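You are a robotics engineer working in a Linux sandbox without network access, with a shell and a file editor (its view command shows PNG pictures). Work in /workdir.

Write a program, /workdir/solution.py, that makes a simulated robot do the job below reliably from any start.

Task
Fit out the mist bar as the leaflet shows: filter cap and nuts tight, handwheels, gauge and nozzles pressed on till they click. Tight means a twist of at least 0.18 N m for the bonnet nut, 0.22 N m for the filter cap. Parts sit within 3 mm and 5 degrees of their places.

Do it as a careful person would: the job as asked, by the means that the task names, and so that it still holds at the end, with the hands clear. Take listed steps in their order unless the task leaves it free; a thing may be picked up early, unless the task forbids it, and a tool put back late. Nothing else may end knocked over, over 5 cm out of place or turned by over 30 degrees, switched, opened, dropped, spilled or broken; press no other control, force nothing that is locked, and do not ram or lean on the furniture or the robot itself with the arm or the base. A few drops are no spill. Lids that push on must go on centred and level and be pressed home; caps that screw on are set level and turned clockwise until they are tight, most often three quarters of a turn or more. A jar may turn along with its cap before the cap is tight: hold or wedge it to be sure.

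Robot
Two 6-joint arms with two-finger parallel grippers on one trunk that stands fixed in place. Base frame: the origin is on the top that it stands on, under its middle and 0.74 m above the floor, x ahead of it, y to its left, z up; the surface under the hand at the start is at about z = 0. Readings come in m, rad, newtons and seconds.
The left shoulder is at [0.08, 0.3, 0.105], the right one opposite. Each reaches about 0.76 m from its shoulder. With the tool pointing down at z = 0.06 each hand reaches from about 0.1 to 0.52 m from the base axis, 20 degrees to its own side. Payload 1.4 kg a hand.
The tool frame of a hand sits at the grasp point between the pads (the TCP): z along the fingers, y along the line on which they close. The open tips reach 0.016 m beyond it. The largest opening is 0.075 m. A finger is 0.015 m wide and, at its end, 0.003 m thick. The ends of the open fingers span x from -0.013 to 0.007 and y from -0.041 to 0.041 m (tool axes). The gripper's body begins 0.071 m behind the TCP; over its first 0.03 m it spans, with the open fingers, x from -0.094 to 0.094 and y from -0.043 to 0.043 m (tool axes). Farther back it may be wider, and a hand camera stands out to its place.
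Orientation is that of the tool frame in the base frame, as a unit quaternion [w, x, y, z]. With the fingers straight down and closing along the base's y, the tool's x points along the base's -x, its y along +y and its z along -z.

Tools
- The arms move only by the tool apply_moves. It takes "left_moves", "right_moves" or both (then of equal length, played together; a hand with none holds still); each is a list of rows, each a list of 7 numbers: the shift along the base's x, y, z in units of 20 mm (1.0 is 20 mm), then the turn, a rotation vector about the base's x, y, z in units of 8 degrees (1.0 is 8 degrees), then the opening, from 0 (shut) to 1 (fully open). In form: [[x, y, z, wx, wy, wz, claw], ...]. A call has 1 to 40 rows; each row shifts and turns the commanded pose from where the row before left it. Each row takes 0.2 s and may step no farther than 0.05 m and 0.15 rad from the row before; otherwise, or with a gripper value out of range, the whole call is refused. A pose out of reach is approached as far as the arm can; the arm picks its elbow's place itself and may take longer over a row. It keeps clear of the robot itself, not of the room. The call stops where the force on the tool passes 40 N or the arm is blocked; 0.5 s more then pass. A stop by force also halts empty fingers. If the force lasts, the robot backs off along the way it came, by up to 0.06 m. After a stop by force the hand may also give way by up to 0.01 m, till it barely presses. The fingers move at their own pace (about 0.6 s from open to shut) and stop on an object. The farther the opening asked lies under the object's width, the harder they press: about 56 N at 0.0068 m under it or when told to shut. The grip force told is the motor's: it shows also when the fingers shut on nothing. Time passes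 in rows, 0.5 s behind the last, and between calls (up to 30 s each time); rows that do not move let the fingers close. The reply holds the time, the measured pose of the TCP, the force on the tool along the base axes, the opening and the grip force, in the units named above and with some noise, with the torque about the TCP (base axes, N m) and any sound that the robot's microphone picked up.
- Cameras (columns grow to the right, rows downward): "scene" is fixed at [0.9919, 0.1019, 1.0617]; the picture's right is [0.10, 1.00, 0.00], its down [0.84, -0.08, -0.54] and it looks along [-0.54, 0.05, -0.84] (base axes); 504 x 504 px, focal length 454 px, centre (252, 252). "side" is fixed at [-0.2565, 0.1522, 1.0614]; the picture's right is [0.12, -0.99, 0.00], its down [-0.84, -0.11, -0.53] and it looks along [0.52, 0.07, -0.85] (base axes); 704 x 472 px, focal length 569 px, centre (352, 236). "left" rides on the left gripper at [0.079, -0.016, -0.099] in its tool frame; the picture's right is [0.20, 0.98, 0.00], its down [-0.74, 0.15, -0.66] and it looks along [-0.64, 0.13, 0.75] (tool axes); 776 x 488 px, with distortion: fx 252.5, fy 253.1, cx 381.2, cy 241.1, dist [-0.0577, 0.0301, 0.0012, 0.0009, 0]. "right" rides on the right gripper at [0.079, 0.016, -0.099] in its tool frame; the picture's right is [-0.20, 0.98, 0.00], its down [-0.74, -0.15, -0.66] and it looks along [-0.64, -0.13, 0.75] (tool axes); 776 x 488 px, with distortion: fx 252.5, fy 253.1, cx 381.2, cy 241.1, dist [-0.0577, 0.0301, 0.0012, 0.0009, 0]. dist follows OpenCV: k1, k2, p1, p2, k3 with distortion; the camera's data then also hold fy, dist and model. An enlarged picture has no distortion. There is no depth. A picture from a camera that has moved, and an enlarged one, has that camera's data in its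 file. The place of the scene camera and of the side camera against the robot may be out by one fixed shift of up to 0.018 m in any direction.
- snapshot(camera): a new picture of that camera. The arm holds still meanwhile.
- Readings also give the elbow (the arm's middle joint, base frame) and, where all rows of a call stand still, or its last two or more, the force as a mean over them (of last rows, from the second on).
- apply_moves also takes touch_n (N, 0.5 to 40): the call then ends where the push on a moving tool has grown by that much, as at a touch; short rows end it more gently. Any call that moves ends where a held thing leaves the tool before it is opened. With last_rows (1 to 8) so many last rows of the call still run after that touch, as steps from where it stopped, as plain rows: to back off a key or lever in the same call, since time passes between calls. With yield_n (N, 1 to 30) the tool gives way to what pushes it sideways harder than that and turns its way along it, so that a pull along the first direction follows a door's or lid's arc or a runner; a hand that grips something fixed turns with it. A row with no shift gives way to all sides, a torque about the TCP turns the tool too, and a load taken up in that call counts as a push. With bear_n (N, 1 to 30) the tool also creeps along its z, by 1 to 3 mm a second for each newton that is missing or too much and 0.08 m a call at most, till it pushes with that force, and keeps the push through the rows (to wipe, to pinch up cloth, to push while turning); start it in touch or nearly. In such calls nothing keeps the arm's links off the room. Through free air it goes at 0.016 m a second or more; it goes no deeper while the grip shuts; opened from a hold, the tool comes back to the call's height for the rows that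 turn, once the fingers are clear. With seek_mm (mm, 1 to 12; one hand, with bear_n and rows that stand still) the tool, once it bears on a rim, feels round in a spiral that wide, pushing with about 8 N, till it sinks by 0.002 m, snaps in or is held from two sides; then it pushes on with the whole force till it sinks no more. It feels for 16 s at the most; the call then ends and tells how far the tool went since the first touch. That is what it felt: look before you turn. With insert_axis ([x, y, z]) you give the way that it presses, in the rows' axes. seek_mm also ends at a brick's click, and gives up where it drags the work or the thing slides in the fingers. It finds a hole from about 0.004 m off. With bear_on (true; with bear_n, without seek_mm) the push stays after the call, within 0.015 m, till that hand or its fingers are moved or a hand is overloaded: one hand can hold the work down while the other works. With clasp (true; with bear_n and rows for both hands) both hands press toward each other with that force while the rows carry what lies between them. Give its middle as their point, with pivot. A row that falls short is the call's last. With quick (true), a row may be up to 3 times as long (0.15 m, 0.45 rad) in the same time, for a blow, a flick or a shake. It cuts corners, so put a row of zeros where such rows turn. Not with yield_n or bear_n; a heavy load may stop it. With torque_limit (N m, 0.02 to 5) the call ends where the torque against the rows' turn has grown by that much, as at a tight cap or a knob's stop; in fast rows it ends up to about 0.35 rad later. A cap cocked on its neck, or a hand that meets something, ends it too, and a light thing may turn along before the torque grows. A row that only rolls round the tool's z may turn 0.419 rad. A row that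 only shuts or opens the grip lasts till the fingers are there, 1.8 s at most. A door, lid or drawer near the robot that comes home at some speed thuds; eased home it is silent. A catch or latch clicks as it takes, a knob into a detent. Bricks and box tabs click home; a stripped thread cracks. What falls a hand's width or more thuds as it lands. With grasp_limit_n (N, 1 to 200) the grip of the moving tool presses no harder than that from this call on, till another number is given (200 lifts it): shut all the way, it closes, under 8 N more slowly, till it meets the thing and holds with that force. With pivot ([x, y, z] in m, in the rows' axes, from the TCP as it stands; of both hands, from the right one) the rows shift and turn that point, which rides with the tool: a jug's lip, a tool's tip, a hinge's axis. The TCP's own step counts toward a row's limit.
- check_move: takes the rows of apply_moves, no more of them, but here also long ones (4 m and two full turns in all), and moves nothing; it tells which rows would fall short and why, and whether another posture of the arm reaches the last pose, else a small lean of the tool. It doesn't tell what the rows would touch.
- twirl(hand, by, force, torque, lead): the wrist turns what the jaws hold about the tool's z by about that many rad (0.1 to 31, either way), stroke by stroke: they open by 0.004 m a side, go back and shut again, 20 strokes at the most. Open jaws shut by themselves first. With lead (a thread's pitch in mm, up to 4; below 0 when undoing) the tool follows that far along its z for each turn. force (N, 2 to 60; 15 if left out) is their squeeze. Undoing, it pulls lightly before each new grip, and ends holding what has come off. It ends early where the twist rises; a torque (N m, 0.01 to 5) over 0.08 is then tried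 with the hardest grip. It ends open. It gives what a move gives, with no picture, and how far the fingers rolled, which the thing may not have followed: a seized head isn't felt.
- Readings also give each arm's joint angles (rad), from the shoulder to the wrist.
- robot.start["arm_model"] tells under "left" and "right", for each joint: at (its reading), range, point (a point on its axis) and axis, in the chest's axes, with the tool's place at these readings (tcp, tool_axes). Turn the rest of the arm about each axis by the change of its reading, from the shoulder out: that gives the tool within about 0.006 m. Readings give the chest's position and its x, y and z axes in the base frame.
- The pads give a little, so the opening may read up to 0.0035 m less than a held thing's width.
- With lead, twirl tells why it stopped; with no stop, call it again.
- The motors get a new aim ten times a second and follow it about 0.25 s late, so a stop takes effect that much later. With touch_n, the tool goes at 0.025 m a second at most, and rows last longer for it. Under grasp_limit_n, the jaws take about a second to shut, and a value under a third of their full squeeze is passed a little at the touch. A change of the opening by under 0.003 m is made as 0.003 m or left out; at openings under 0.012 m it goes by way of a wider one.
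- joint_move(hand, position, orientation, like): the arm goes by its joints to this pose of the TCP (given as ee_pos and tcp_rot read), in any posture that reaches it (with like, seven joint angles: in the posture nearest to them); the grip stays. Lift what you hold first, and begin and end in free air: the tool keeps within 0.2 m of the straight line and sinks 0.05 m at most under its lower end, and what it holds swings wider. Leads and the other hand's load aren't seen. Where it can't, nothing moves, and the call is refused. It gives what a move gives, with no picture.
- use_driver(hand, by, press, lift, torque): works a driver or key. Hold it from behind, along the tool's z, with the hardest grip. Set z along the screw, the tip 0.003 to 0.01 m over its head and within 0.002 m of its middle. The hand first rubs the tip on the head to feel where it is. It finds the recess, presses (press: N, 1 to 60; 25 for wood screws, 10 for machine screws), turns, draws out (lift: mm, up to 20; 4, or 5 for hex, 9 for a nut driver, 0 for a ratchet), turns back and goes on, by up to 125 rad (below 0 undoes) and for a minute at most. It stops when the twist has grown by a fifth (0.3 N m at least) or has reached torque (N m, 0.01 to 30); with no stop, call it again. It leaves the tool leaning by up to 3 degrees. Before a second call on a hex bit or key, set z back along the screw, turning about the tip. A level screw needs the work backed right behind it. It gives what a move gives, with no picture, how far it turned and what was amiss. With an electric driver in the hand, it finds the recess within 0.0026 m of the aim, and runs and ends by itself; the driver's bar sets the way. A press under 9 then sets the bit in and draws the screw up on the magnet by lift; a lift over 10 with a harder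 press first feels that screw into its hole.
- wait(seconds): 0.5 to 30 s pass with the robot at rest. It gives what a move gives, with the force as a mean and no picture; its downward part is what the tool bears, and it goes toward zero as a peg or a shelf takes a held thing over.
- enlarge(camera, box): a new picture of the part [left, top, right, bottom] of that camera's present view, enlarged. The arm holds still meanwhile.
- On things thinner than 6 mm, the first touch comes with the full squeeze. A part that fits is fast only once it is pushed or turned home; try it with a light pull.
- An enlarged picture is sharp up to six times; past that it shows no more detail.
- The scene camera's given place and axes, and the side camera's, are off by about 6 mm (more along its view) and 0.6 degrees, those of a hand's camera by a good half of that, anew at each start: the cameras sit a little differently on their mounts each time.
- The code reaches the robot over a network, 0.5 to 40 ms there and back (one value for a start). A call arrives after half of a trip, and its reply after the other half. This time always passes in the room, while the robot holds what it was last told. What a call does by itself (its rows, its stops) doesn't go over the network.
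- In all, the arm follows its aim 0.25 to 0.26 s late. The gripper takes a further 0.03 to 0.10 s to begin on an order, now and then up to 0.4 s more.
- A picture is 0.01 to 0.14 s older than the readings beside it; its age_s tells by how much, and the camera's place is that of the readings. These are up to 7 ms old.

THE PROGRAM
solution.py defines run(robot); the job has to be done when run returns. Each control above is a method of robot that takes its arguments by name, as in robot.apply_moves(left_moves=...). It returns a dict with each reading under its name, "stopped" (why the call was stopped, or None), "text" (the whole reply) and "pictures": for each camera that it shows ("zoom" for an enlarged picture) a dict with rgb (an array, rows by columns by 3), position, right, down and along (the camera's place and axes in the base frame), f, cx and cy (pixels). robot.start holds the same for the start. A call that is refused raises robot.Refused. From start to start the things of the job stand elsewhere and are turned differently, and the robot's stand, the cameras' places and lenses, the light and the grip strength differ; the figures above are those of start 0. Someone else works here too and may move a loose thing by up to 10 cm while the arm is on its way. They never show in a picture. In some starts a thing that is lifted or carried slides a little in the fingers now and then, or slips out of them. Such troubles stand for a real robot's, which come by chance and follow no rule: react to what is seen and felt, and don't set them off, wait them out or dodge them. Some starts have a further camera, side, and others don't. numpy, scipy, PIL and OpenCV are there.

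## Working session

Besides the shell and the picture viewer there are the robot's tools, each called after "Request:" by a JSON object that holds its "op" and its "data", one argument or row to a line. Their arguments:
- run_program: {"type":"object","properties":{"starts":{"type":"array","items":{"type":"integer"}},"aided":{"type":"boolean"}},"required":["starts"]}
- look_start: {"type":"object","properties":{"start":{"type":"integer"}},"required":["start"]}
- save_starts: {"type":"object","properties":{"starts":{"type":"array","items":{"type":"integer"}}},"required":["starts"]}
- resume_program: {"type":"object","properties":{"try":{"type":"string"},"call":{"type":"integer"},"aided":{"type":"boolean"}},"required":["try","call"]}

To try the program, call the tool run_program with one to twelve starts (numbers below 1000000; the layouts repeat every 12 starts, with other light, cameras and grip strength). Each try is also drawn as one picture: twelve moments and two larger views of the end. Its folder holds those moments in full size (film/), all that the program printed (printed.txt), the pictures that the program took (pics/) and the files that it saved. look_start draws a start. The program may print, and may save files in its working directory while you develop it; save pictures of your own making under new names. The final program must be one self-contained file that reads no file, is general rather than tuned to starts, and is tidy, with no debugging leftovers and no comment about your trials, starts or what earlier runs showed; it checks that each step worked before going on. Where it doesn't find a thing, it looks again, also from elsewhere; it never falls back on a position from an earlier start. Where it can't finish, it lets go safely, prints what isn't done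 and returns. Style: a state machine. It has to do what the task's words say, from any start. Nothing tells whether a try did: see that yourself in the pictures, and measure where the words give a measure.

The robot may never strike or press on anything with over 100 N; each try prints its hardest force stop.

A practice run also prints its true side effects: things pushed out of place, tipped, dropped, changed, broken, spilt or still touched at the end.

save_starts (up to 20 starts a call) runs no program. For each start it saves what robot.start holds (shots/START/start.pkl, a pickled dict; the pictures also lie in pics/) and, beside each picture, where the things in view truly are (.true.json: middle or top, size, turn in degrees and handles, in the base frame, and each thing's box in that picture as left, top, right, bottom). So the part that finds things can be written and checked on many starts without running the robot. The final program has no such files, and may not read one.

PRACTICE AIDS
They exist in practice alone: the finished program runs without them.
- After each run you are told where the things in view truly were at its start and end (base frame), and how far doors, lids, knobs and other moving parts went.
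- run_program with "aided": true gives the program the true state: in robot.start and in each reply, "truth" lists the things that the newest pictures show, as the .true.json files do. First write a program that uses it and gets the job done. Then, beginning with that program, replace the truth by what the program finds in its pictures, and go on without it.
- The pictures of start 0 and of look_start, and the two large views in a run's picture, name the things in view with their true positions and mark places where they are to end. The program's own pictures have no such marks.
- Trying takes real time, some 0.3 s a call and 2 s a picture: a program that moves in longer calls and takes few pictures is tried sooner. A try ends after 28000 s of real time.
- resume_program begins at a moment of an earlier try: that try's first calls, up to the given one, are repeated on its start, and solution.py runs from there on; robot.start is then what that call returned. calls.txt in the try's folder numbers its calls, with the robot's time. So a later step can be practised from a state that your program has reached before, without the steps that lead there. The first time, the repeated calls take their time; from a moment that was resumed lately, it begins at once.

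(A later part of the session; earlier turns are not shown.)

View /workdir/v/m.png

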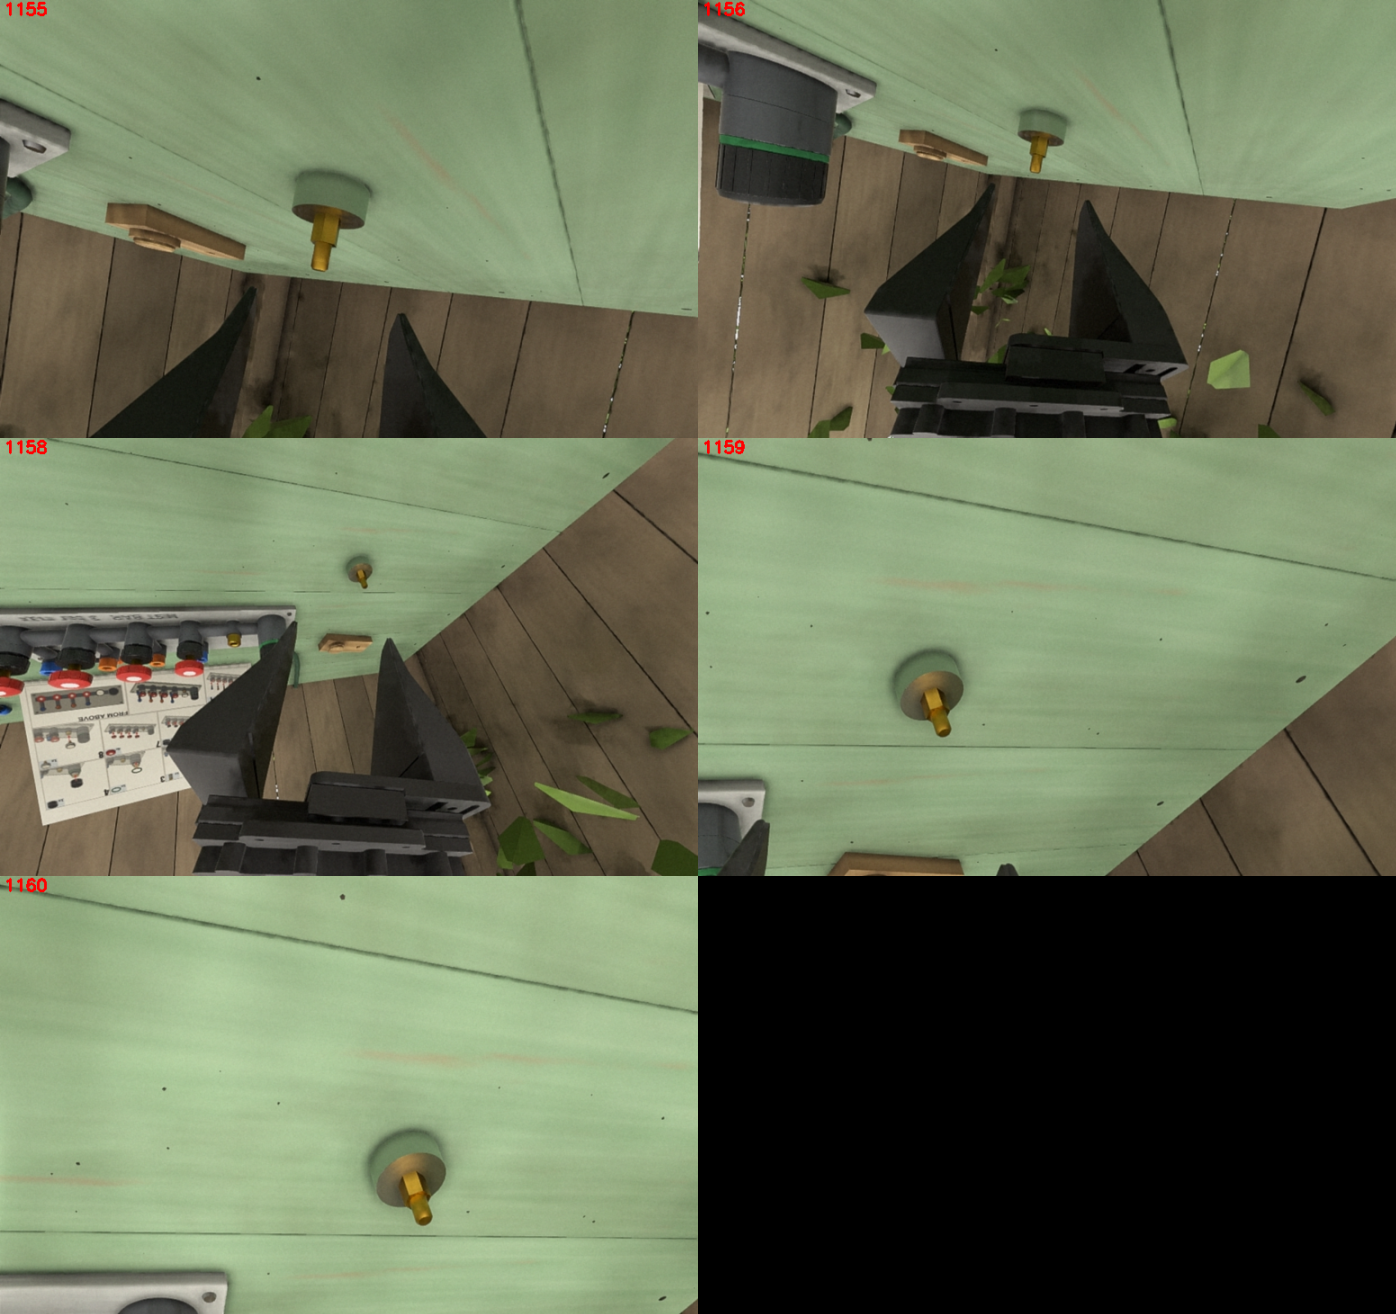

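```bash
cd /workdir; cat src/c_models.py
```

```text
# ---------------------------------------------------------------- the things of the job (sizes in mm)

class Kind:
    """A kind of loose thing: its shape, how many there are, the hue by which it is spotted and half the width of
    that spot, and the poses in which it rests on a level top."""

    def __init__(self, name, solids, count, hue, spot, rests, spacing):
        self.name, self.solids, self.count, self.rests = name, solids, count, rests
        self.hue, self.spot = HUES.index(hue), spot * MM
        self.skin = Skin(solids, spacing * MM)
        self.middle = (self.skin.points.min(0) + self.skin.points.max(0)) / 2
        self.reach = float(np.linalg.norm(self.skin.points - self.middle, axis=1).max())


class PartKind(Kind):
    """A turned part. `holds` are the round stretches (radius, from, to) by which it is gripped. Each of its `rests`, the
    usual one first, is the tilt of its axis and the height of its foot."""

    def __init__(self, name, outline, count, hue, spot, holds, rests):
        shape = Lathe(outline)
        self.radius, self.height = shape.rz.max(0)
        self.holds = np.array(holds) * MM
        rests = [frame(rot_y(tilt * DEG), (0, 0, height * MM)) for tilt, height in rests]
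        super().__init__(name, [shape], count, hue, spot, rests, 1.6 + self.radius / MM / 6)


def nozzle(colour):
    outline = [(0, 0, "black"), (3.9, 0), (4.9, 1), (4.9, 14.6), (7.9, 14.6), (7.9, 18.5), (5.8, 21.2), (5.8, 59.6, colour), (10, 59.6),
               (10, 72.8), (5, 79), (2.1, 79, "brass"), (2.1, 80.4), (0, 80.4)]
    return PartKind(colour + " nozzle", outline, 2, colour, 8, [(5.8, 22, 59), (10, 59.6, 72.8)], [(87.4, 7.3), (0, 0)])


SCREEN = PartKind("filter screen", [
    (0, 0, "yellow"), (15, 0), (15.4, 0.5), (15.4, 6.8), (14.6, 6.8, "mesh"), (14.6, 55.3, "yellow"), (15.4, 55.3), (15.4, 61.5),
    (15, 62), (11.3, 62, "brass bore"), (11.3, 55, "bore"), (11.3, 20), (0, 20)], 1, "yellow", 4, [(15.3, 0, 62)], [(0, 0), (90, 15.4)])
RING = PartKind("sealing ring", [
    (23.3, 0, "green side"), (27, 0), (27.5, 0.5), (27.5, 5.5, "green"), (27, 6), (23.3, 6, "green side"), (23.3, 0)],
    1, "green", 2.6, [], [(0, 0)])
CAP = PartKind("filter cap", [(22, 0, "black"), (27.2, 0), (27.2, 31), (26, 35.4, "black top"), (20.3, 38.4), (0, 38.4)],
               1, "dark", 22, [(27.2, 0, 31)], [(0, 0), (180, 38.4), (90, 27.2)])
CARTRIDGE = PartKind("cartridge", [
    (0, 0, "steel"), (7, 0), (8, 1), (8, 6.3, "rubber"), (8, 8.2, "steel"), (8, 18.2, "rubber"), (8, 20.1, "steel"), (8, 25.6, "brass"),
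    (11.3, 25.6), (11.3, 28.7), (5.9, 28.7), (5.9, 56.7), (4.6, 58), (0, 58)], 4, "yellow", 7, [(5.9, 29, 57), (8, 1, 25)], [(0, 0), (82.6, 7.9)])
NUT = PartKind("bonnet nut", [(13, 0, "black"), (18.1, 0), (18.1, 15, "black top"), (17.1, 16), (6.6, 16, "black"), (6.6, 12), (13, 12), (13, 0)],
               4, "dark", 10, [(18.1, 0, 15)], [(0, 0), (180, 16), (90, 18.1)])
WHEEL = PartKind("handwheel", [(6, 0, "red side"), (19, 0), (19, 12.7, "red"), (17.1, 15), (8, 15, "white"), (0, 15)],
                 4, "red", 7, [(19, 0, 12.7)], [(0, 0), (180, 15), (90, 19)])
GAUGE = PartKind("gauge", [
    (0, 0, "brass"), (3.8, 0), (4.8, 1), (4.8, 15.5), (7.9, 15.5), (7.9, 29.5, "chrome"), (20.8, 29.5), (20.8, 45.4),
    (18.4, 46.8, "white"), (0, 46.8)], 1, "white", 9, [(20.8, 29.5, 45.4)], [(0, 0), (180, 46.8), (61, 4), (90, 20.8)])
BLUE, ORANGE = nozzle("blue"), nozzle("orange")

FILTER_AT, GAUGE_AT = (-135, 0), (-67, 0)
VALVES_AT = [(70 * i, 0) for i in range(4)]
NOZZLES_AT = [((70 * i, 66), kind) for i, kind in enumerate((BLUE, ORANGE, ORANGE, BLUE))]


class Seat:
    """Where a part goes: its place on the bar, the heights of its foot at which it clears what stands there, enters
    and is home, and whether it is laid in, pressed or screwed."""

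    def __init__(self, kind, at, over, entry, home, fixing):
        self.kind, self.pose, self.fixing = kind, at_mm(*at, home), fixing
        self.over, self.entry, self.home = over * MM, entry * MM, home * MM


STEPS = [[Seat(SCREEN, FILTER_AT, 85.7, 85.7, 40.2, "lay")], [Seat(RING, FILTER_AT, 102.5, 85.7, 66.2, "lay")],
         [Seat(CAP, FILTER_AT, 102.5, 85.7, 72, "screw")], [Seat(CARTRIDGE, at, 65.7, 65.7, 40.5, "lay") for at in VALVES_AT],
         [Seat(NUT, at, 98.7, 86.7, 57, "screw") for at in VALVES_AT], [Seat(WHEEL, at, 98.7, 98.7, 88.8, "press") for at in VALVES_AT],
         [Seat(GAUGE, GAUGE_AT, 55.7, 55.7, 40.5, "press")], [Seat(kind, at, 49.7, 49.7, 35.3, "press") for at, kind in NOZZLES_AT]]


def post(at, body, shoulder_z, neck, top, bore, depth, paint="grey"):
    inner = "bore" if paint == "grey" else paint + " bore"
    return Lathe([(0, 11.3, "grey"), (body, 11.3), (body, shoulder_z - 0.6), (body - 0.6, shoulder_z), (neck, shoulder_z + 0.01, paint),
                  (neck, top - 0.6), (neck - 0.6, top), (bore + 1.3, top), (bore, top - 1.3, inner), (bore, top - depth),
                  (0, top - depth)], at_mm(*at))


BAR = [block((-179.5, 249.5), (-40, 94), (0, 11.3), "plate"), rod(11.3, (-135, 0, 23.8), (235, 0, 23.8), "grey"),
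       post(FILTER_AT, 27.7, 66.2, 21.5, 85.7, 16.3, 45.5), post(GAUGE_AT, 12.7, 40.7, 11, 55.7, 5.3, 15.5, "brass"),
       *(post(at, 16.7, 52.2, 12.4, 65.7, 8.4, 25) for at in VALVES_AT),
       *(post(at, 11.7, 33.7, 11, 49.7, 5.3, 14.5, kind.name.split()[0]) for at, kind in NOZZLES_AT),
       *(rod(7.3, (x, 10, 22), (x, 66, 22), "grey") for x, _ in VALVES_AT)]
HOSE = [rod(9, a, b, "hose") for a, b in itertools.pairwise(
    [(-135, 20, 23.5), (-137, 65, 22), (-152, 100, 16), (-196, 155, 9), (-215, 220, 9), (-222, 340, 9)])]
WALL = [block((-900, 1000), (480, 560), (0, 900), "unknown"), block((-900, -765), (-900, 560), (0, 900), "unknown")]
BAR_SKIN = Skin(BAR, 14 * MM)
SHEET = Hull(list(itertools.product((-208, 208), (0, 4), (0, 298))), "paper", frame(rot_x(-30.2 * DEG), (0, 0, 7 * MM)))
EASEL = [block((-205, 205), (10, 200), (-10, 100), "unknown")]
LEAFLET = Kind("leaflet", [SHEET], 1, "white", 25, [np.eye(4)], 18)
BIG_RACK = Kind("big rack", [block((-94, 94), (-55, 55), (0, 24), "wood")], 1, "wood", 22, [np.eye(4)], 9)
PEG = Lathe([(0, 20, "wood side"), (25, 20), (25, 28), (18.8, 28), (18.8, 33, "wood"), (17.8, 34), (0, 34)], at_mm(30, 0))
SMALL_RACK = Kind("ring rack", [block((-70, 70), (-31, 31), (0, 20), "wood"), PEG], 1, "wood", 18, [np.eye(4)], 7)
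RACKS, PEG_STEP = (BIG_RACK, SMALL_RACK), 28 * MM
FIXTURES = (LEAFLET, *RACKS)
PARTS = (WHEEL, BLUE, ORANGE, SCREEN, CARTRIDGE, GAUGE, RING, CAP, NUT)

STAND = [rod(54, (0, 0, 0), (0, 0, 60), "unknown"), rod(40, (0, 0, 60), (0, 0, 110), "unknown"), rod(22, (0, 0, 100), (-325, 0, 1000), "unknown")]
ARM_FOOT = [block((-37, 37), (-101, 101), (0, 20), "unknown"), rod(40, (0, 0, 20), (0, 0, 105), "unknown")]
LIMBS = ((1, [rod(46, (0, 0, -35), (0, 0, 300), "unknown")]), (2, [rod(42, (-55, 0, -20), (-60, 0, 280), "unknown")]))
WRIST = [rod(60, (-35, 0, -260), (-35, 0, -70), "unknown"), rod(18, (0, 0, -115), (100, 0, -108), "unknown")]

FINGER_CUTS = ((14.2, 5.6, -6.5, -0.1, 2.9), (-12.6, 5.7, -29.6, 0.7, 7.7), (-56, 6.1, -66.9, 3.5, 25.6))
FINGERS = [(side, [(x, side * y, z) for z, front, back, inner, outer in FINGER_CUTS[k:k + 2] for x in (front, back) for y in (inner, outer)])
           for side in (1, -1) for k in (0, 1)]
PALM = [block((-97, 10), (-70, 70), (-95, -55), "unknown"), block((-97, 0), (-50, 50), (-150, -95), "unknown")]


def fingers(gap):
    return [Hull(corners, "finger", frame(None, (0, side * gap / 2, 0))) for side, corners in FINGERS]
```

```bash
cd /workdir; cat src/j_grasp.py
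```

```text
# ---------------------------------------------------------------- grasps

PAD = np.array([(6.5, 15.5), (-6.5, 15.5), (-29.6, -12.6), (6.5, -12.6)]) * MM
CORNER, TIP = np.array([6.5, 0, 15.5]) * MM, np.array([0, 0, 15.5]) * MM
SPINS = np.arange(36) * 10 * DEG
RISE, DEEPEST = 0.035, 0.0125
RING_WALL, RING_MIDDLE, RING_OPENING = 4.6 * MM, 25.4 * MM, 8 * MM


class Grasps:
    """Ways to hold a kind: its pose in the tool, the width and the point at which it is pinched, the tool's tilt against
    its axis, and a cost. Each is made from a tilt, a height on the part, a depth in the fingers and a spin."""

    def __init__(self, found):
        self.in_tool, self.width, self.pinch, self.ways, self.cost = map(np.array, zip(*found))
        self.tilt = self.ways[:, 0]

    @property
    def endwise(self):
        return abs(self.in_tool[0, 1, 2]) > 0.75

    def only(self, in_tool):
        """The one grasp that the hand has on a part."""
        twin = copy.copy(self)
        twin.in_tool, twin.pinch, twin.ways = in_tool[None], np.zeros((1, 3)), np.zeros((1, 4))
        twin.tilt = np.arccos(-in_tool[2:3, 2].clip(-1, 1))
        return twin

    def tools(self, skew):
        """The tool's pose against the part for each grasp and spin. With a skew the fingers come at a slant, and
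        turn the part into line as they close."""
        pinch = frames(np.eye(3), self.pinch)
        slants = frames(turns(0, np.where(self.pinch[:, 1] > 0, -skew, skew)), np.zeros(3))
        return frames(turns(2, SPINS + self.ways[:, 3:]), np.zeros(3)) @ (pinch @ slants @ np.linalg.inv(self.in_tool @ pinch))[:, None]


def by_wall():
    """The ring keeps round when its wall is pinched between the corners of the pads."""
    for tilt, side in itertools.product(np.r_[0:30:10, 30:76:3] * DEG, (1, -1)):
        rot = rot_y(math.pi + tilt)
        centre = CORNER + [0, side * RING_MIDDLE, 0] - rot @ [max(0.012 * (tilt - 45 * DEG), -6.5 * MM), 0, 0.5 * MM]
        yield frame(rot, centre), RING_WALL, (0, -side * RING_MIDDLE, 3 * MM), (tilt, 0, 0, 0), min((tilt / DEG - 45) ** 2 / 100, 6)


def by_ends():
    """A standing cartridge that is too far off for level fingers is pinched between its top and the underside of its collar."""
    for tilt, slant, spin, side in itertools.product(np.arange(-30, 31, 5) * DEG, np.array([62, 65, 68]) * DEG, (0, 5 * DEG), (1, -1)):
        across, collar = np.array([0, side * math.cos(slant), math.sin(slant)]), np.array([0, -side * 11.3, 25.6]) * MM
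        width = (np.array([0, side * 5, 57.5]) * MM - collar) @ across
        pinch = collar + across * width / 2
        in_tool = frame(rot_y(math.pi + tilt) @ rot_x(-side * slant), (0, 0, 0.012)) @ frame(None, -pinch)
        yield in_tool, width, pinch, (tilt, 0, 0, spin), 2 + (tilt / (20 * DEG)) ** 2 + (slant - 62 * DEG) / (4 * DEG)


def by_side(kind, ways):
    """Grasps across a round stretch; they cost more as the touch gets shorter and nearer to the fingertips."""
    own, edges = obstacles_of(Body(kind.solids, np.eye(4))), np.roll(PAD, -1, 0) - PAD
    for radius, low, high in kind.holds:
        wider = [drum for drum in own if drum.half[0] > radius + 1.5 * MM]
        lines = np.array([[(x, 0, z) for z in np.arange(low + 0.25 * MM, high, 0.5 * MM)] for x in (-2 * MM, 0, 2 * MM)])
        hand = hand_balls("left", 2 * radius)
        for way in ways[(ways[:, 1] > low) & (ways[:, 1] <= high) & (ways[:, 2] <= DEEPEST)]:
            tilt, height, depth, _ = way
            in_tool = frame(rot_y(math.pi + tilt), (0, 0, depth)) @ frame(None, (0, 0, -height))
            x, _, z = carry(in_tool, lines).T[..., None]
            touch = ((z - PAD[:, 1]) * edges[:, 0] > (x - PAD[:, 0]) * edges[:, 1]).all(-1).sum(0).min() * 0.5 * MM
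            balls = placed(inverse(in_tool), hand)
            if touch >= min(7 * MM, 0.7 * (high - low)) and clearance(balls, wider) > 2 * MM < clearance(balls[2 * len(FINGER_BALLS):], own):
                cost = 3 * (1 - min(touch / min(0.018, high - low), 1)) + np.interp(depth, (0.008, 0.011, DEEPEST), (0, 0.4, 1.9))
                yield in_tool, 2 * radius, height * UP, way, cost


@functools.cache
def grasps_of(kind):
    """The usual grasps on a kind."""
    if kind is RING:
        return Grasps(by_wall())
    heights = np.concatenate([np.linspace(low + 2 * MM, high, 3 + int((high - low) / 0.012)) for _, low, high in kind.holds])
    return Grasps(by_side(kind, np.array(list(itertools.product(np.arange(-180, 180, 7.5) * DEG, heights, (0.008, 0.011, DEEPEST), [0])))))


def shortfall(value, least, enough, slack=0.0):
    """A cost of 0 for a value that is enough, rising to 1 at the least, and endless more than some slack beyond that."""
    share = np.maximum(enough - value, 0) / (enough - least)
    return np.where(share > 1 + slack, np.inf, share ** 2)


def levelled(pose):
    """The same pose of a turned part, spun so that its y is level."""
    across = np.cross(UP, pose[:3, 2]) if abs(pose[2, 2]) < 0.95 else np.cross(pose[:3, 2], [1, 0, 0])
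    return frame(np.c_[np.cross(unit(across), pose[:3, 2]), unit(across), pose[:3, 2]], pose[:3, 3])


def tool_costs(room, tools, opening, rise, wanted=True, touching=False, closing=0.0, taking=False):
    """What it costs to bring the hand straight down to each of some poses: endless where it can't be done.
    Where the fingertips are meant to touch, only the rest of the hand has to be clear. A fingertip may stand
    on the table if it lifts off as the fingers close by so much. To take a part, the hand may lean on its way."""
    costs, hand = np.full(tools.shape[:-2], np.inf), hand_balls(room.side, opening)
    short = functools.partial(shortfall, slack=room.slack)
    index = np.nonzero((tools[..., 2, 2] < -0.1) & wanted)
    low, inside = room.arm.solve(tools[index])
    high, above = room.arm.solve(room.arm.raised(tools[index], rise) if taking else frame(None, rise * UP) @ tools[index])
    cost = 3 * short(np.minimum(inside, above + 0.01), 0.03, 0.15)
    for tool, weight in room.arm.failures:
        cost += weight * np.exp(-np.linalg.norm((tools[index] - tool)[:, :3] * [1, 1, 1, 15], axis=(1, 2)) ** 2 / 0.3)
    live = np.flatnonzero(np.isfinite(cost))
    tips = hand[:, 2] > -0.008
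    heights = tools[index][live, 2, :3] @ hand[:, :3].T + tools[index][live, 2, 3:] - hand[:, 3]
    lowest = heights[:, tips].min(1) + touching
    cost[live] += 3 * (lowest < 0) + 1.5 * short(lowest + np.abs(tools[index][live, 2, 1]) * np.broadcast_to(closing, costs.shape)[index][live] / 2, 0, 3 * MM)
    cost[live] += 2 * short(heights[:, ~tips].min(1), 2.5 * MM, 8 * MM)
    for joints in (low, high):
        live = np.flatnonzero(np.isfinite(cost))
        if len(live) and not touching:
            cost[live] += 4 * short(clearance(placed(tool_pose(room.side, joints[live]), hand[tips]), room.things, 6 * MM), 0.5 * MM, 6 * MM)
        live = np.flatnonzero(np.isfinite(cost))
        if len(live):
            cost[live] += 4 * short(clearance(arm_balls(room.side, joints[live], hand[~tips]), room.things, 0.012), 2.5 * MM, 0.012)
    live = np.flatnonzero(np.isfinite(cost))
    if len(live):
        cost[live] += 4 * short(room.from_robot(low[live], hand, room.other_parked), -3 * MM, 0.015)
    costs[index] = cost
    return costs


class Station:
    """A pose of a part at which an arm takes it or lets it go, and the cost of each grasp and spin there."""

    def __init__(self, room, kind, pose, spare, rise=RISE, wanted=None, skew=0.0, grasps=None, taking=False):
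        self.arm, self.grasps, self.pose, self.skew = room.arm, grasps or grasps_of(kind), levelled(pose), skew
        if room.arm.held:
            self.grasps = self.grasps.only(room.arm.held.in_tool)
        self.opening = ring_opening(skew) if kind is RING else OPEN if self.grasps.endwise else min(2 * kind.radius + spare, OPEN)
        self.tools, self.rise, self.taking = self.pose @ self.grasps.tools(skew), rise, taking
        self.closing = (self.opening - self.grasps.width[:len(self.tools), None]) * (abs(pose[2, 2]) < 0.7 and not room.arm.held)
        self.costs = self.costs_at(room, kind, self.pose, self.tools, self.closing, True if wanted is None else wanted[:, None])
        self.costs += 6 * self.tools[..., 2, 1] ** 2

    def costs_at(self, room, kind, pose, tools, closing, wanted=True):
        if self.skew and kind is not RING:
            room = copy.copy(room)
            room.things = room.things + obstacles_of(Body(kind.solids, pose))
        return tool_costs(room, tools, self.opening, self.rise, wanted, kind is RING, closing, self.taking)

    @property
    def best(self):
        return self.costs.min(1)

    @property
    def least(self):
        return (self.best + self.grasps.cost).min()

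    def tool(self, grasp):
        return self.tools[grasp, np.argmin(self.costs[grasp])]

    def allows(self, scene, thing, tool, grasp):
        """Tells whether the hand still has room, or nearly, to come down to a pose by a thing."""
        tools = frames(np.eye(3), np.outer([0, 1, 2], MM * UP)) @ tool
        return np.isfinite(self.costs_at(Room(scene, self.arm, [thing], 0.55), thing.kind, thing.pose, tools, self.closing[grasp, 0])).any()


def ring_opening(skew):
    """The opening round the ring's wall. At a slant it is such that the lower finger stands on the rack."""
    return 2 * (0.011 - 2.5 * MM * math.cos(skew)) / math.sin(skew) - 6 * MM if skew else RING_OPENING


def hidden(room, tools, point, radius):
    """How much (0 to 1) other things hide a point from the hand's camera; those within a radius of it don't count."""
    way = (tools @ room.arm.camera_in_tool())[..., :3, 3] - point
    shares = np.minimum(np.arange(radius, 0.14, 0.008) / np.linalg.norm(way[..., :2], axis=-1)[..., None], 1)
    points = point + way[..., None, :] * shares[..., None]
    return np.clip(0.5 - clearance(np.concatenate([points, np.zeros(points.shape[:-1] + (1,))], -1), room.things, 6 * MM) / 0.012, 0, 1)


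def sight_costs(room, tools, seat):
    """What it costs that the hand's camera sees the post of a seat from low down, past the held part or past other things."""
    post = carry(room.scene.bar @ seat.pose, (min(seat.entry, 0.06) - 5 * MM - seat.home) * UP)
    way = (tools @ room.arm.camera_in_tool())[..., :3, 3] - post
    slope = np.interp(np.arctan2(way[..., 2], np.linalg.norm(way[..., :2], axis=-1)) / DEG, (20, 45, 66, 78), (4, 0, 0, 8))
    return 4 * hidden(room, tools, post, 0.036) + slope * (seat.kind is not RING)


def seat_station(room, seat, wanted=None):
    """The station at a seat. There the tool should stand steeply, see well, and for a thread have room to turn clockwise."""
    lowest = seat.entry + 2 * MM if seat.kind is RING else seat.home
    pose = shifted(room.scene.bar @ seat.pose, (lowest - seat.home) * UP)
    station = Station(room, seat.kind, pose, 0.012 if seat.fixing == "screw" else 0.008, seat.over - lowest + 0.012, wanted)
    station.costs += 2.5 * station.grasps.tilt[:, None] ** 2
    if seat.fixing == "screw":
        ahead = np.cumprod([np.roll(station.costs < 9, step, 1) for step in range(13)], 0)
        station.costs = station.costs + 5 * shortfall((ahead.sum(0) - 1) * SPINS[1], 25 * DEG, 120 * DEG)
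    live = np.isfinite(station.costs)
    if live.any() and seat.fixing == "press":
        joints = room.arm.solve(station.tools[live])[0]
        strained = joints + torques_for(room.side, joints, pushing(pose[:3, 3], 24)) / STIFFNESS
        station.costs[live] += 30 * np.maximum(0.03 - room.arm.inside(strained), 0)
        station.costs += 24 * np.maximum(np.abs(station.grasps.tilt[:, None]) - 45 * DEG, 0)
    if live.any():
        station.costs[live] += sight_costs(room, frame(None, (seat.entry + 5 * MM - lowest) * UP) @ station.tools[live], seat)
    return station


class Move:
    """A part, and the grasp with which one arm takes it from one station to another (a seat, or a place on the table)."""

    def __init__(self, thing, pick, put, seat=None):
        self.thing, self.arm, self.pick, self.put, self.seat = thing, pick.arm, pick, put, seat
        costs = pick.best + put.best + pick.grasps.cost
        self.grasp, self.parallax = np.argmin(costs), np.zeros(3)
        self.cost = costs[self.grasp] + 3 * (thing.sightings == 0)


def pick_option(room, thing, slant=None, grasps=None):
    """A station at which a part lies: the usual one, or one where the fingers open less widely or come at a slant."""
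    kind, skew = thing.kind, slant or 0.0
    spare = 0.013 if slant is None else 0.01 + 0.04 * abs(skew) if skew else 0.006
    station = Station(room, kind, thing.pose, spare, skew=skew, grasps=grasps, taking=True)
    station.costs += 0 if slant is None else 3 + abs(skew) / ((24 if thing.lying else 12) * DEG) if skew else 2
    live = np.isfinite(station.costs)
    if live.any():
        station.costs[live] += 5 * hidden(room, room.arm.raised(station.tools[live], RISE), thing.middle, 0.02)
    return station


def most_skew(thing):
    """How far the closing fingers can be relied on to turn a part into line."""
    return (28 if thing.kind.height < 3 * thing.kind.radius else 60 if thing.lying else 15) * DEG


def refined(room, thing, station):
    """A station that is bred from another, which may be short of room, by varying its best grasp ever more finely."""
    chance, loose = np.random.default_rng(0), Room(room.scene, room.arm, [thing], 2.0)
    for spread in np.geomspace(1.5, 0.2, 16):
        way = station.grasps.ways[np.argmin(station.best + station.grasps.cost)]
        ways = np.r_[[way], way + spread * chance.normal(0, [5 * DEG, 3 * MM, 1.5 * MM, 4 * DEG], (50, 4))]
        slant = np.clip(station.skew + spread * chance.normal(0, 5 * DEG), -most_skew(thing), most_skew(thing)) if station.skew else 0.0
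        station = min(station, pick_option(loose, thing, slant, Grasps(by_side(thing.kind, ways))), key=lambda option: option.least)
    return pick_option(Room(room.scene, room.arm, [thing], 0.4), thing, station.skew, station.grasps)


def pick_station(scene, arm, thing):
    """The station at which a part is taken best. The harder it is to get at, the more ways are tried."""
    room, kind = Room(scene, arm, [thing]), thing.kind
    options = [pick_option(room, thing)]
    if (options[0].best < 1).mean() < 0.2 and kind is not RING:
        options.append(pick_option(room, thing, 0.0))
    best = min(options, key=lambda station: -np.exp(-station.best / 2).sum())
    if best.least < 7 or norm(thing.middle - shoulder(arm.side)) > 0.82:
        return best
    if kind is RING:
        return min(best, pick_option(room, thing, 45 * DEG), key=lambda station: station.least)
    if kind is CARTRIDGE and not thing.lying:
        best = min(best, pick_option(Room(scene, arm, [thing], 0.4), thing, grasps=Grasps(by_ends())), key=lambda station: station.least)
    loose, slants = Room(scene, arm, [thing], 2.0), np.arange(12 * DEG, most_skew(thing) + DEG, 12 * DEG)
    for group in ([0.0], slants, -slants):
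        start = min((pick_option(loose, thing, slant) for slant in group), key=lambda station: station.least)
        if start.least < 2 * best.least:
            best = min(best, refined(room, thing, start), key=lambda station: station.least)
    return best


def free_places(scene, thing, rests, chance, count):
    """Poses in which a part could be laid on a clear, well seen bit of the table, the handiest first."""
    cells = carry(scene.bar, CELLS[scene.unseen < 0.3]) * [1, 1, 0]
    taken = Room(scene, scene.arms[0], [thing]).things + PARKED_GUARDS["left"] + PARKED_GUARDS["right"]
    taken += [obstacles_of(Body(EASEL, leaflet.pose), 0.03)[0] for leaflet in scene.all_of(LEAFLET)]
    space = clearance(np.c_[cells + [0, 0, 0.015], np.zeros(len(cells))][:, None], taken, 0.1) - thing.kind.reach
    out = np.array([np.linalg.norm(cells[:, :2] - shoulder(side)[:2], axis=1) for side in SIDES])
    handy = (space > 0.02) & (np.abs(out - 0.39).min(0) < 0.13) & (out.min(0) > 0.2) & (cells[:, 0] > 0.12)
    costs = 3 * shortfall(space, 0, 0.06) + 3 * np.linalg.norm(cells - thing.middle, axis=1) + chance.uniform(0, 1.5, len(cells))
    for index in itertools.islice(itertools.cycle(np.flatnonzero(handy)[np.argsort(costs[handy])][:count]), count):
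        rest = rests[chance.integers(len(rests))]
        yield frame(rot_z(chance.uniform(-math.pi, math.pi)), cells[index]) @ frame(None, -carry(rest, thing.kind.middle) * [1, 1, 0]) @ rest, costs[index] / 2


def handy_rests(thing):
    """The ways in which a part is laid down on its way: upright, or on its side if it is long or isn't upright yet."""
    kind = thing.kind
    return [rest for rest in kind.rests if rest[2, 2] > 0.9 or rest[2, 2] > -0.5 and (thing.pose[2, 2] < 0.7 or kind.height > 5 * kind.radius)]


def picks_of(scene, things):
    """The things and the stations at which they can be taken, the easiest first."""
    picks = [(thing, pick_station(scene, arm, thing)) for thing in things for arm in scene.arms]
    return sorted(((thing, pick) for thing, pick in picks if np.isfinite(pick.best).any()), key=lambda pair: pair[1].least)


def relays(scene, thing, pick, puts, chance, later):
    """Moves to places on the table, each with the cost of going on from there, in a later scene, to one of some stations."""
    for pose, cost in free_places(scene, thing, handy_rests(thing), chance, 48):
        move = Move(thing, pick, Station(Room(scene, pick.arm, [thing]), thing.kind, pose, 0.012, wanted=np.isfinite(pick.best), grasps=pick.grasps))
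        if np.isfinite(move.cost):
            laid = Thing(thing.kind, pose, 1)
            onward = [Move(laid, Station(Room(later, put.arm, [thing]), thing.kind, pose, 0.013, wanted=np.isfinite(put.best)), put) for put in puts]
            move.cost += cost + 3 + min([next_move.cost for next_move in onward] + [30])
            yield move


def cheapest(moves, enough=11):
    """The first of some moves that is cheap enough, or else the cheapest that can be made."""
    best = None
    for move in moves:
        best = move if move.cost < (best.cost if best else np.inf) else best
        if move.cost < enough:
            break
    return best


def plan_move(scene, seat, chance):
    """The best move that brings a part to a seat, or to a place from which that can be done."""
    on_it = [thing for thing in scene.all_of(seat.kind) if norm((thing.middle - (scene.bar @ seat.pose)[:3, 3])[:2]) < 0.03]
    puts = [seat_station(Room(scene, arm, on_it), seat) for arm in scene.arms]
    puts = [put for put in puts if np.isfinite(put.best).any()]
    picks = picks_of(scene, on_it or scene.all_of(seat.kind)) if puts else []
    direct = [Move(thing, pick, put, seat) for thing, pick in picks for put in puts if put.arm is pick.arm and put.grasps is pick.grasps]
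    return cheapest(itertools.chain(sorted(direct, key=lambda move: move.cost),
                                    *(relays(scene, thing, pick, puts, chance, scene) for thing, pick in picks[:2])))


def effort(scene, thing):
    """What the easiest grasp on a thing costs."""
    return min((pick.least for _, pick in picks_of(scene, [thing])), default=np.inf)


def plan_relay(scene, thing, chance, later):
    """The best move that lays a part down in a handier place."""
    seat = next(seat for seats in STEPS for seat in seats if seat.kind is thing.kind)
    puts = [seat_station(Room(later, arm), seat) for arm in scene.arms]
    return cheapest(move for _, pick in picks_of(scene, [thing]) for move in relays(scene, thing, pick, puts, chance, later))


def without_parts(scene):
    bare = copy.copy(scene)
    bare.loose = [thing for thing in scene.loose if thing.kind in FIXTURES]
    return bare


def plan_rescue(scene, thing, chance):
    """A move that takes a part out from where the parts on the bar would later hem it in, or None if there is no need."""
    step, own = next((index, seat) for index, seats in enumerate(STEPS) for seat in seats if seat.kind is thing.kind)
    later = without_parts(scene)
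    later.fitted = [Thing(seat.kind, seat.pose) for seats in STEPS[:step + 1] for seat in seats if seat is not own]
    then = effort(later, thing)
    return None if then < 6 or then <= effort(scene, thing) + 1.2 else plan_relay(scene, thing, chance, later)


def plan_clearing(scene, kind, chance):
    """A move that takes another part out of the way of the hand that would grasp one of a kind, or None."""
    for thing, pick in picks_of(without_parts(scene), scene.all_of(kind)):
        hand = placed(pick.tool(np.argmin(pick.best + pick.grasps.cost)), hand_balls(pick.arm.side, pick.opening))
        for other in scene.loose:
            if other.kind in PARTS and other is not thing and clearance(hand, obstacles_of(other)) < 8 * MM:
                if move := plan_relay(scene, other, chance, scene):
                    return move
    return None
```

```bash
cd /workdir; cat dev/t117.py; sed -n 1,272p src/d_view.py
```

```text
from pv import *
import lib
run=sys.argv[1]; ims=[]
for n in map(int,sys.argv[2].split(',')):
  for _,job,v in views(run,n,n):
    sc=job.scene; m=job.move; fits=[]; old=lib.Fit.__init__
    def init(self,*a,**k): old(self,*a,**k); fits.append(self)
    lib.Fit.__init__=init
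    if m.thing in sc.loose: sc.loose.remove(m.thing); m.thing.in_tool=m.pick.grasps.in_tool[m.grasp]; m.arm.held=m.thing
    v.pose=inverse(job.slip)@v.pose; before=m.thing.in_tool; tool=v.pose@inverse(v.arm.camera_in_tool())
    print('prior',before[:3,3].round(4),before[:3,2].round(2)); sc.see_held(v,2*DEG); lib.Fit.__init__=old
    for i,f in enumerate(fits):
        print(n,i,round(f.match,2),round(f.points),(step_between(before,inverse(tool)@f.pose)*1e3).round(1))
        if i in (0,int(np.argmax([f.match for f in fits]))):
            im=v.picture['rgb'][:,:,::-1].copy()
            for p,c,l in zip(f.outline.pixels,f.clear,f.left): cv2.circle(im,tuple(int(x) for x in p*8),12,(0,255,0) if c>.5 and abs(l)<2.5 else (0,0,255) if c>.5 else (255,0,255),-1,cv2.LINE_AA,3)
            cv2.putText(im,f'{n} {i}',(4,16),0,.6,(0,0,255),2); ims.append(im)
mont(ims,2,'/workdir/v/m.png')


# ---------------------------------------------------------------- pictures

class View:
    """An undistorted picture, the pose of the camera that took it, and by what angle that may be off."""

    def __init__(self, picture, pose):
        self.picture = picture
        self.height, self.width = picture["rgb"].shape[:2]
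        self.f, self.centre = picture["f"], np.array([picture["cx"], picture["cy"]]) - 0.5
        self.pose, self.waver, self.slip = pose, 0.002, np.eye(4)

    def rgb(self):
        return self.picture["rgb"].astype(np.float32)

    def project(self, points):
        local = carry(inverse(self.pose), np.atleast_2d(points))
        return local[:, :2] / np.maximum(local[:, 2:], 1e-3) * self.f + self.centre, local[:, 2]

    def rays(self, pixels):
        local = np.c_[(np.atleast_2d(pixels) - self.centre) / self.f, np.ones(len(np.atleast_2d(pixels)))]
        return local / np.linalg.norm(local, axis=1)[:, None] @ self.pose[:3, :3].T

    def on_level(self, pixels, height):
        rays = self.rays(pixels)
        return self.pose[:3, 3] + rays * ((height - self.pose[2, 3]) / np.minimum(rays[:, 2], -1e-3))[:, None]

    def shows(self, pixels, rim=3):
        return ((pixels > rim) & (pixels < np.array([self.width, self.height]) - 1 - rim)).all(-1)

    def read(self, pixels, image=None):
        grid = pixels.reshape(len(pixels), -1, 2).astype(np.float32)
        found = cv2.remap(self.rgb if image is None else image, grid, None, cv2.INTER_LINEAR, borderMode=cv2.BORDER_REPLICATE)
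        return found.reshape(*pixels.shape[:-1], -1)

    def cast(self, pixels, bodies):
        """Distance, paint and number of the body that each pixel should show (-1 for the table)."""
        rays, eye = self.rays(pixels), self.pose[:3, 3]
        run = np.where(rays[:, 2] < -0.02, -eye[2] / np.minimum(rays[:, 2], -0.02), 9.0)
        paint, owner = np.where(run < 9, PAINT["table"], PAINT["unknown"]), np.full(len(rays), -1)
        for number, body in enumerate(bodies):
            for solid in body.solids:
                pose = body.pose @ solid.pose
                toward = carry(pose, solid.middle) - eye
                near = np.flatnonzero(rays @ toward >= math.sqrt(max(toward @ toward - solid.reach ** 2, 0)) - (norm(toward) < solid.reach))
                if len(near):
                    far, painted = solid.hit((eye - pose[:3, 3]) @ pose[:3, :3], rays[near] @ pose[:3, :3])
                    first = far < run[near] + 8 * MM * (owner[near] < 0)
                    near = near[first]
                    run[near], paint[near], owner[near] = far[first], painted[first], number
        return run, paint, owner


def hues_of(rgb):
    """The hue of each pixel, once the table's colour has been brought to its usual one."""
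    r, g, b = np.moveaxis(rgb, -1, 0)
    table = (g > 1.05 * r) & (g > 1.05 * b) & (b > 0.6 * g) & (g > 70)
    tone = np.median(rgb[table][::7], 0) if table.mean() > 0.04 else np.array([143, 168, 134])
    h, s, v = np.moveaxis(cv2.cvtColor((rgb * ([152, 180, 143] / tone)).astype(np.float32), cv2.COLOR_RGB2HSV), -1, 0)
    rules = [("green", (h > 105) & (h < 175) & (s > 0.36) & (v > 40)), ("table", (h > 72) & (h < 160) & (s > 0.1) & (v > 60)),
             ("blue", (h > 200) & (h < 245) & (s > 0.42) & (v > 70)), ("red", ((h > 340) | (h < 11)) & (s > 0.35) & (v > 60)),
             ("orange", (h < 32) & (s > 0.55) & (v > 60)), ("yellow", (h < 72) & (s > 0.55) & (v > 50)),
             ("wood", (h < 50) & (s > 0.25) & (v > 70)), ("yellow", (h < 72) & (s > 0.3) & (v > 70)), ("dark", v < 115), ("grey", v < 185)]
    return np.select([rule for _, rule in rules], [HUES.index(hue) for hue, _ in rules], HUES.index("white"))


class Backdrop:
    """The hues of a view beside what the bodies known so far should show there."""

    GRAIN = 3

    def __init__(self, view, bodies):
        self.view, self.hues = view, hues_of(view.rgb)
        columns, rows = (np.arange(-(-size // self.GRAIN)) * self.GRAIN + 1.0 for size in (view.width, view.height))
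        self.pixels = np.stack(np.meshgrid(columns, rows), -1)
        self.far, self.paint, _ = (a.reshape(self.pixels.shape[:2]) for a in view.cast(self.pixels.reshape(-1, 2), bodies))

    def add(self, body, kind):
        (middle,), (depth,) = self.view.project(carry(body.pose, kind.middle))
        size = 2.5 * kind.reach * self.view.f / max(depth - kind.reach, 1e-3)
        near = np.nonzero((np.abs(self.pixels - middle) < size).all(-1))
        if len(near[0]):
            far, paint, owner = self.view.cast(self.pixels[near], [body])
            first = (owner == 0) & (far < self.far[near] + 5 * MM)
            near = tuple(index[first] for index in near)
            self.far[near], self.paint[near] = far[first], paint[first]

    def rate(self, skin, poses):
        """For each pose of a skin: how much better it would explain the picture (as an area), how well its hues agree
        (up to 1), and which share of it is in sight."""
        eye = self.view.pose[:3, 3]
        local = np.einsum("nji,nj->ni", poses[:, :3, :3], eye - poses[:, :3, 3])
        far = np.linalg.norm(local[:, None] - skin.points, axis=-1)
        area = np.maximum(local @ skin.faces.T - (skin.points * skin.faces).sum(1), 0) / far * (far.mean() / far.mean(1, keepdims=True)) ** 2
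        points = skin.points @ np.swapaxes(poses[:, :3, :3], 1, 2) + poses[:, None, :3, 3]
        pixels, depth = self.view.project(points.reshape(-1, 3))
        shown = (self.view.shows(pixels, 0) & (depth > 0.02)).reshape(area.shape)
        u, v = np.moveaxis(np.where(shown[..., None], pixels.reshape(*area.shape, 2) + 0.5, 0).astype(int), -1, 0)
        cell, hues = (v // self.GRAIN, u // self.GRAIN), self.hues[v, u]
        seen = area * (shown & (far < self.far[cell] + 8 * MM))
        agree = (seen * LIKENESS[skin.paint, hues]).sum(1)
        gain = (agree - (seen * LIKENESS[self.paint[cell], hues]).sum(1)) / 2
        return gain, agree / (seen.sum(1) + 1e-12), seen.sum(1) / (area.sum(1) + 1e-12)

    def area(self, skin, pose):
        toward = unit((self.view.pose[:3, 3] - carry(pose, skin.points[0])) @ pose[:3, :3])
        return np.maximum(skin.faces @ toward, 0).sum()

    def slide(self, skin, pose, reach, turn=0.0, about=(0, 0, 0)):
        """Slides and turns a pose on its level to where it explains the picture best."""
        moves = np.array(list(itertools.product((0, -1, 1, -2, 2), (0, -1, 1, -2, 2), (0, -1, 1) if turn else (0,)))) / [2, 2, 1]
        for share in (1, 0.5, 0.25, 0.12):
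            rots, pivot = turns(2, moves[:, 2] * turn * share), carry(pose, about)
            poses = frames(rots, pivot - rots @ pivot + moves * [1, 1, 0] * reach * share) @ pose
            pose = poses[np.argmax(self.rate(skin, poses)[0])]
        return pose

    def likely(self, skin, pose, doubt):
        """A few poses, within the doubt about one, that explain the picture well."""
        chance, area, firmness = np.random.default_rng(0), self.area(skin, pose), np.linalg.inv(doubt)

        def best(steps, count):
            gain = self.rate(skin, np.array([stepped(pose, step) for step in steps]))[0]
            return steps[np.argsort(0.01 * area * (steps @ firmness * steps).sum(1) - gain)[:count]]

        steps = best(chance.multivariate_normal(np.zeros(6), doubt, 300), 3)
        return [stepped(pose, best(chance.multivariate_normal(step, doubt / 12, 80), 1)[0]) for step in steps]

    def spots(self, hue, least):
        """The pixel, the half width and the place of each unexplained spot of a hue that is at least that wide."""
        strange = (LIKENESS[self.paint, hue] < 0).astype(np.uint8)
        strange = cv2.erode(strange, np.ones((2, 2), np.uint8)).repeat(self.GRAIN, 0).repeat(self.GRAIN, 1)
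        mask = ((self.hues == hue) & strange[:self.view.height, :self.view.width]).astype(np.uint8)
        inside = cv2.distanceTransform(cv2.morphologyEx(mask, cv2.MORPH_CLOSE, np.ones((3, 3), np.uint8)), cv2.DIST_L2, 3)
        count, labels, boxes, _ = cv2.connectedComponentsWithStats((inside > 1).astype(np.uint8))
        for label in range(1, count):
            left, top, width, height = boxes[label, :4]
            box = np.s_[top:top + height, left:left + width]
            v, u = np.add(np.unravel_index(np.argmax(inside[box] * (labels[box] == label)), (height, width)), (top, left))
            far = self.far[v // self.GRAIN, u // self.GRAIN]
            place = self.view.pose[:3, 3] + self.view.rays([u, v])[0] * far
            size = inside[v, u] * self.view.project(place)[1][0] / self.view.f
            if size > least and far < 0.75:
                yield np.array([u, v], float), size, place


class Outline:
    """The edges that a body should show in a view: where they are and how the colour changes across them."""

    def __init__(self, view, body, others, spacing=5.0):
        points, tangents = contours_of(body, view.pose[:3, 3])
        pixels, depth = view.project(points)
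        along = view.project(points + tangents * 0.1)[0] - pixels
        length = np.maximum(np.linalg.norm(along, axis=1), 1e-9)
        stride = np.clip(np.round(spacing / (10 * length)), 1, 6).astype(int)
        index = np.flatnonzero(view.shows(pixels) & (depth > 0.02) & (np.arange(len(points)) % stride == 0))
        across = along[index, ::-1] * [1, -1] / length[index, None]
        run, paint, owner = view.cast(np.r_[pixels[index] - 0.7 * across, pixels[index] + 0.7 * across], [body] + others)
        run, paint, owner = run.reshape(2, -1), paint.reshape(2, -1), owner.reshape(2, -1)
        far = np.linalg.norm(points[index] - view.pose[:3, 3], axis=1)
        slack = 1.5 * MM + 3 * far / view.f
        seen = (owner == 0).any(0) & ((run > far - slack - 4 * MM * (owner == 0)) | (owner < 0)).all(0)
        colours = PALETTE[paint]
        keep = seen & (np.linalg.norm(colours[1] - colours[0], axis=1) > 35)
        self.index, self.across, self.colours = index[keep], across[keep], colours[:, keep]
        self.points, self.pixels = points[self.index], pixels[self.index]
        self.weight = np.minimum(10 * length[self.index] * stride[self.index] / spacing, 1.0)

    def response(self, before, after):
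        """How well a step between two colours agrees with the one expected at each point (0 to 1).
        A paint without a usual colour is taken to have the one that is seen."""
        colours = self.colours[:, :, None]
        expected = np.where(colours[1] > 0, colours[1], after) - np.where(colours[0] > 0, colours[0], before)
        size = np.maximum(np.linalg.norm(expected, axis=-1), 35)
        step = after - before
        agree = np.maximum((step * expected).sum(-1) / size, 0)
        return agree ** 3 / np.maximum((step * step).sum(-1), 1) / size

    def best_shift(self, view, reach):
        """The shift in the picture, within a reach in pixels, at which the outline as a whole fits best."""
        step = max(1.0, reach / 12)
        image = cv2.GaussianBlur(view.rgb, (0, 0), 0.7 * step)
        span = np.arange(-12, 13) * step
        shifts = np.stack(np.meshgrid(span, span), -1).reshape(-1, 2)
        shifts = shifts[np.linalg.norm(shifts, axis=1) <= reach]
        at, across = self.pixels[:, None] + shifts, self.across[:, None] * (1 + step)
        fit = np.minimum(self.response(view.read(at - across, image), view.read(at + across, image)), 0.6)
        return shifts[np.argmax(self.weight @ fit * (1 - 0.15 * (shifts ** 2).sum(1) / reach ** 2))]

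    def search(self, view, reach):
        """How far across the outline the picture's edge lies at each point, and how clear it is."""
        span = np.arange(-math.ceil(reach) - 2, math.ceil(reach) + 3)
        at = self.pixels[:, None] + self.across[:, None] * span[:, None]
        side = self.across[:, None, ::-1] * [1, -1]
        line = (view.read(at) + view.read(at + side) + view.read(at - side)) / 3
        fit = self.response(line[:, :-2], line[:, 2:])
        inner = fit[:, 1:-1]
        peaks = np.where((inner >= fit[:, :-2]) & (inner > fit[:, 2:]), np.minimum(inner, 0.5), 0)
        best = np.argmax(peaks * np.exp(-0.5 * (span[2:-2] / reach) ** 2), axis=1)
        rows = np.arange(len(best))
        a, b, c = fit[rows, best], fit[rows, best + 1], fit[rows, best + 2]
        offset = span[2:-2][best] + np.clip(0.5 * (a - c) / np.minimum(a - 2 * b + c, -1e-6), -0.5, 0.5)
        return offset, np.clip((peaks[rows, best] - 0.06) / 0.14, 0, 1)


def contours_of(body, eye):
    points, tangents = [], []
    for solid in body.solids:
        pose = body.pose @ solid.pose
        p, t = solid.contours((eye - pose[:3, 3]) @ pose[:3, :3])
        points.append(carry(pose, p))
        tangents.append(t @ pose[:3, :3].T)
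    return np.concatenate(points), np.concatenate(tangents)


class Fit:
    """Moves a body till its outline lies on the picture's edges. `doubt` is the covariance of its
    pose beforehand (shift, then turn about its origin). Gives the pose, the share of the outline
    that was found (`match`) and what the picture alone tells about the pose (`knowledge`, an
    information matrix, and `evidence`, its product with the step from the pose beforehand)."""

    def __init__(self, view, body, others, doubt, reach, guess=None):
        self.pose, self.match, self.points, self.knowledge = body.pose, 0.0, 0, np.zeros((6, 6))
        self.evidence = np.zeros(6)
        moving, firmness = Body(body.solids, body.pose if guess is None else guess), np.linalg.inv(doubt)
        outline = Outline(view, moving, others)
        if len(outline.index) < 8:
            return
        scale = view.f / np.median(view.project(outline.points)[1])
        pixels = max(reach * scale, 2.0)
        if pixels > 5:
            offset = outline.across @ outline.best_shift(view, pixels)
            self.solve(view, moving, body.pose, firmness, outline, offset, outline.weight, 2.0)
            pixels = max(pixels / 2.5, 4.0)
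        for size in (pixels, pixels * 0.7, max(pixels * 0.4, 2.5), 2.5, 2.0):
            outline = Outline(view, moving, others)
            if len(outline.index) < 8:
                return
            offset, clear = outline.search(view, size)
            left = self.solve(view, moving, body.pose, firmness, outline, offset, clear * outline.weight, max(size / 3, 0.7))
        good = clear * (np.abs(left) < max(1.2, 0.5 * MM * scale))
        self.pose, self.points = moving.pose, float(outline.weight @ good)
        self.match = self.points / outline.weight.sum()
        self.outline, self.left, self.clear = outline, left, clear

    def solve(self, view, moving, start, firmness, outline, offset, weight, spread):
        pixels, depth = view.project(outline.points)
        pull = np.c_[outline.across, -((pixels - view.centre) * outline.across).sum(1) / view.f]
        pull = pull * (view.f / depth)[:, None] @ view.pose[:3, :3].T
        slope = np.c_[pull, np.cross(outline.points - moving.pose[:3, 3], pull)]
        done, step = step_between(start, moving.pose), np.zeros(6)
        trust = weight / max(1.0, math.sqrt(weight.sum() / 20)) / max(spread, 0.15 * MM * view.f / np.median(depth)) ** 2
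        for _ in range(5):
            robust = trust / (1 + ((offset - slope @ step) / spread) ** 2) ** 1.5
            self.knowledge = slope.T @ (slope * robust[:, None])
            step = np.linalg.solve(self.knowledge + firmness, slope.T @ (robust * offset) - firmness @ done)
        self.evidence = (self.knowledge + firmness) @ (done + step)
        moving.pose = stepped(moving.pose, step)
        return offset - slope @ step


def doubt_of(shift, turn):
    return np.diag(np.r_[np.broadcast_to(shift, 3), np.broadcast_to(turn, 3)] ** 2)


def doubt_about(axes, body, shift, turn):
    """The doubt of a body's pose that may shift along the axes of some frame and turn about them."""
    rot = axes[:3, :3]
    spread = np.block([[rot, np.cross(rot.T, body[:3, 3] - axes[:3, 3]).T], [np.zeros((3, 3)), rot]])
    return spread @ doubt_of(shift, turn) @ spread.T
```

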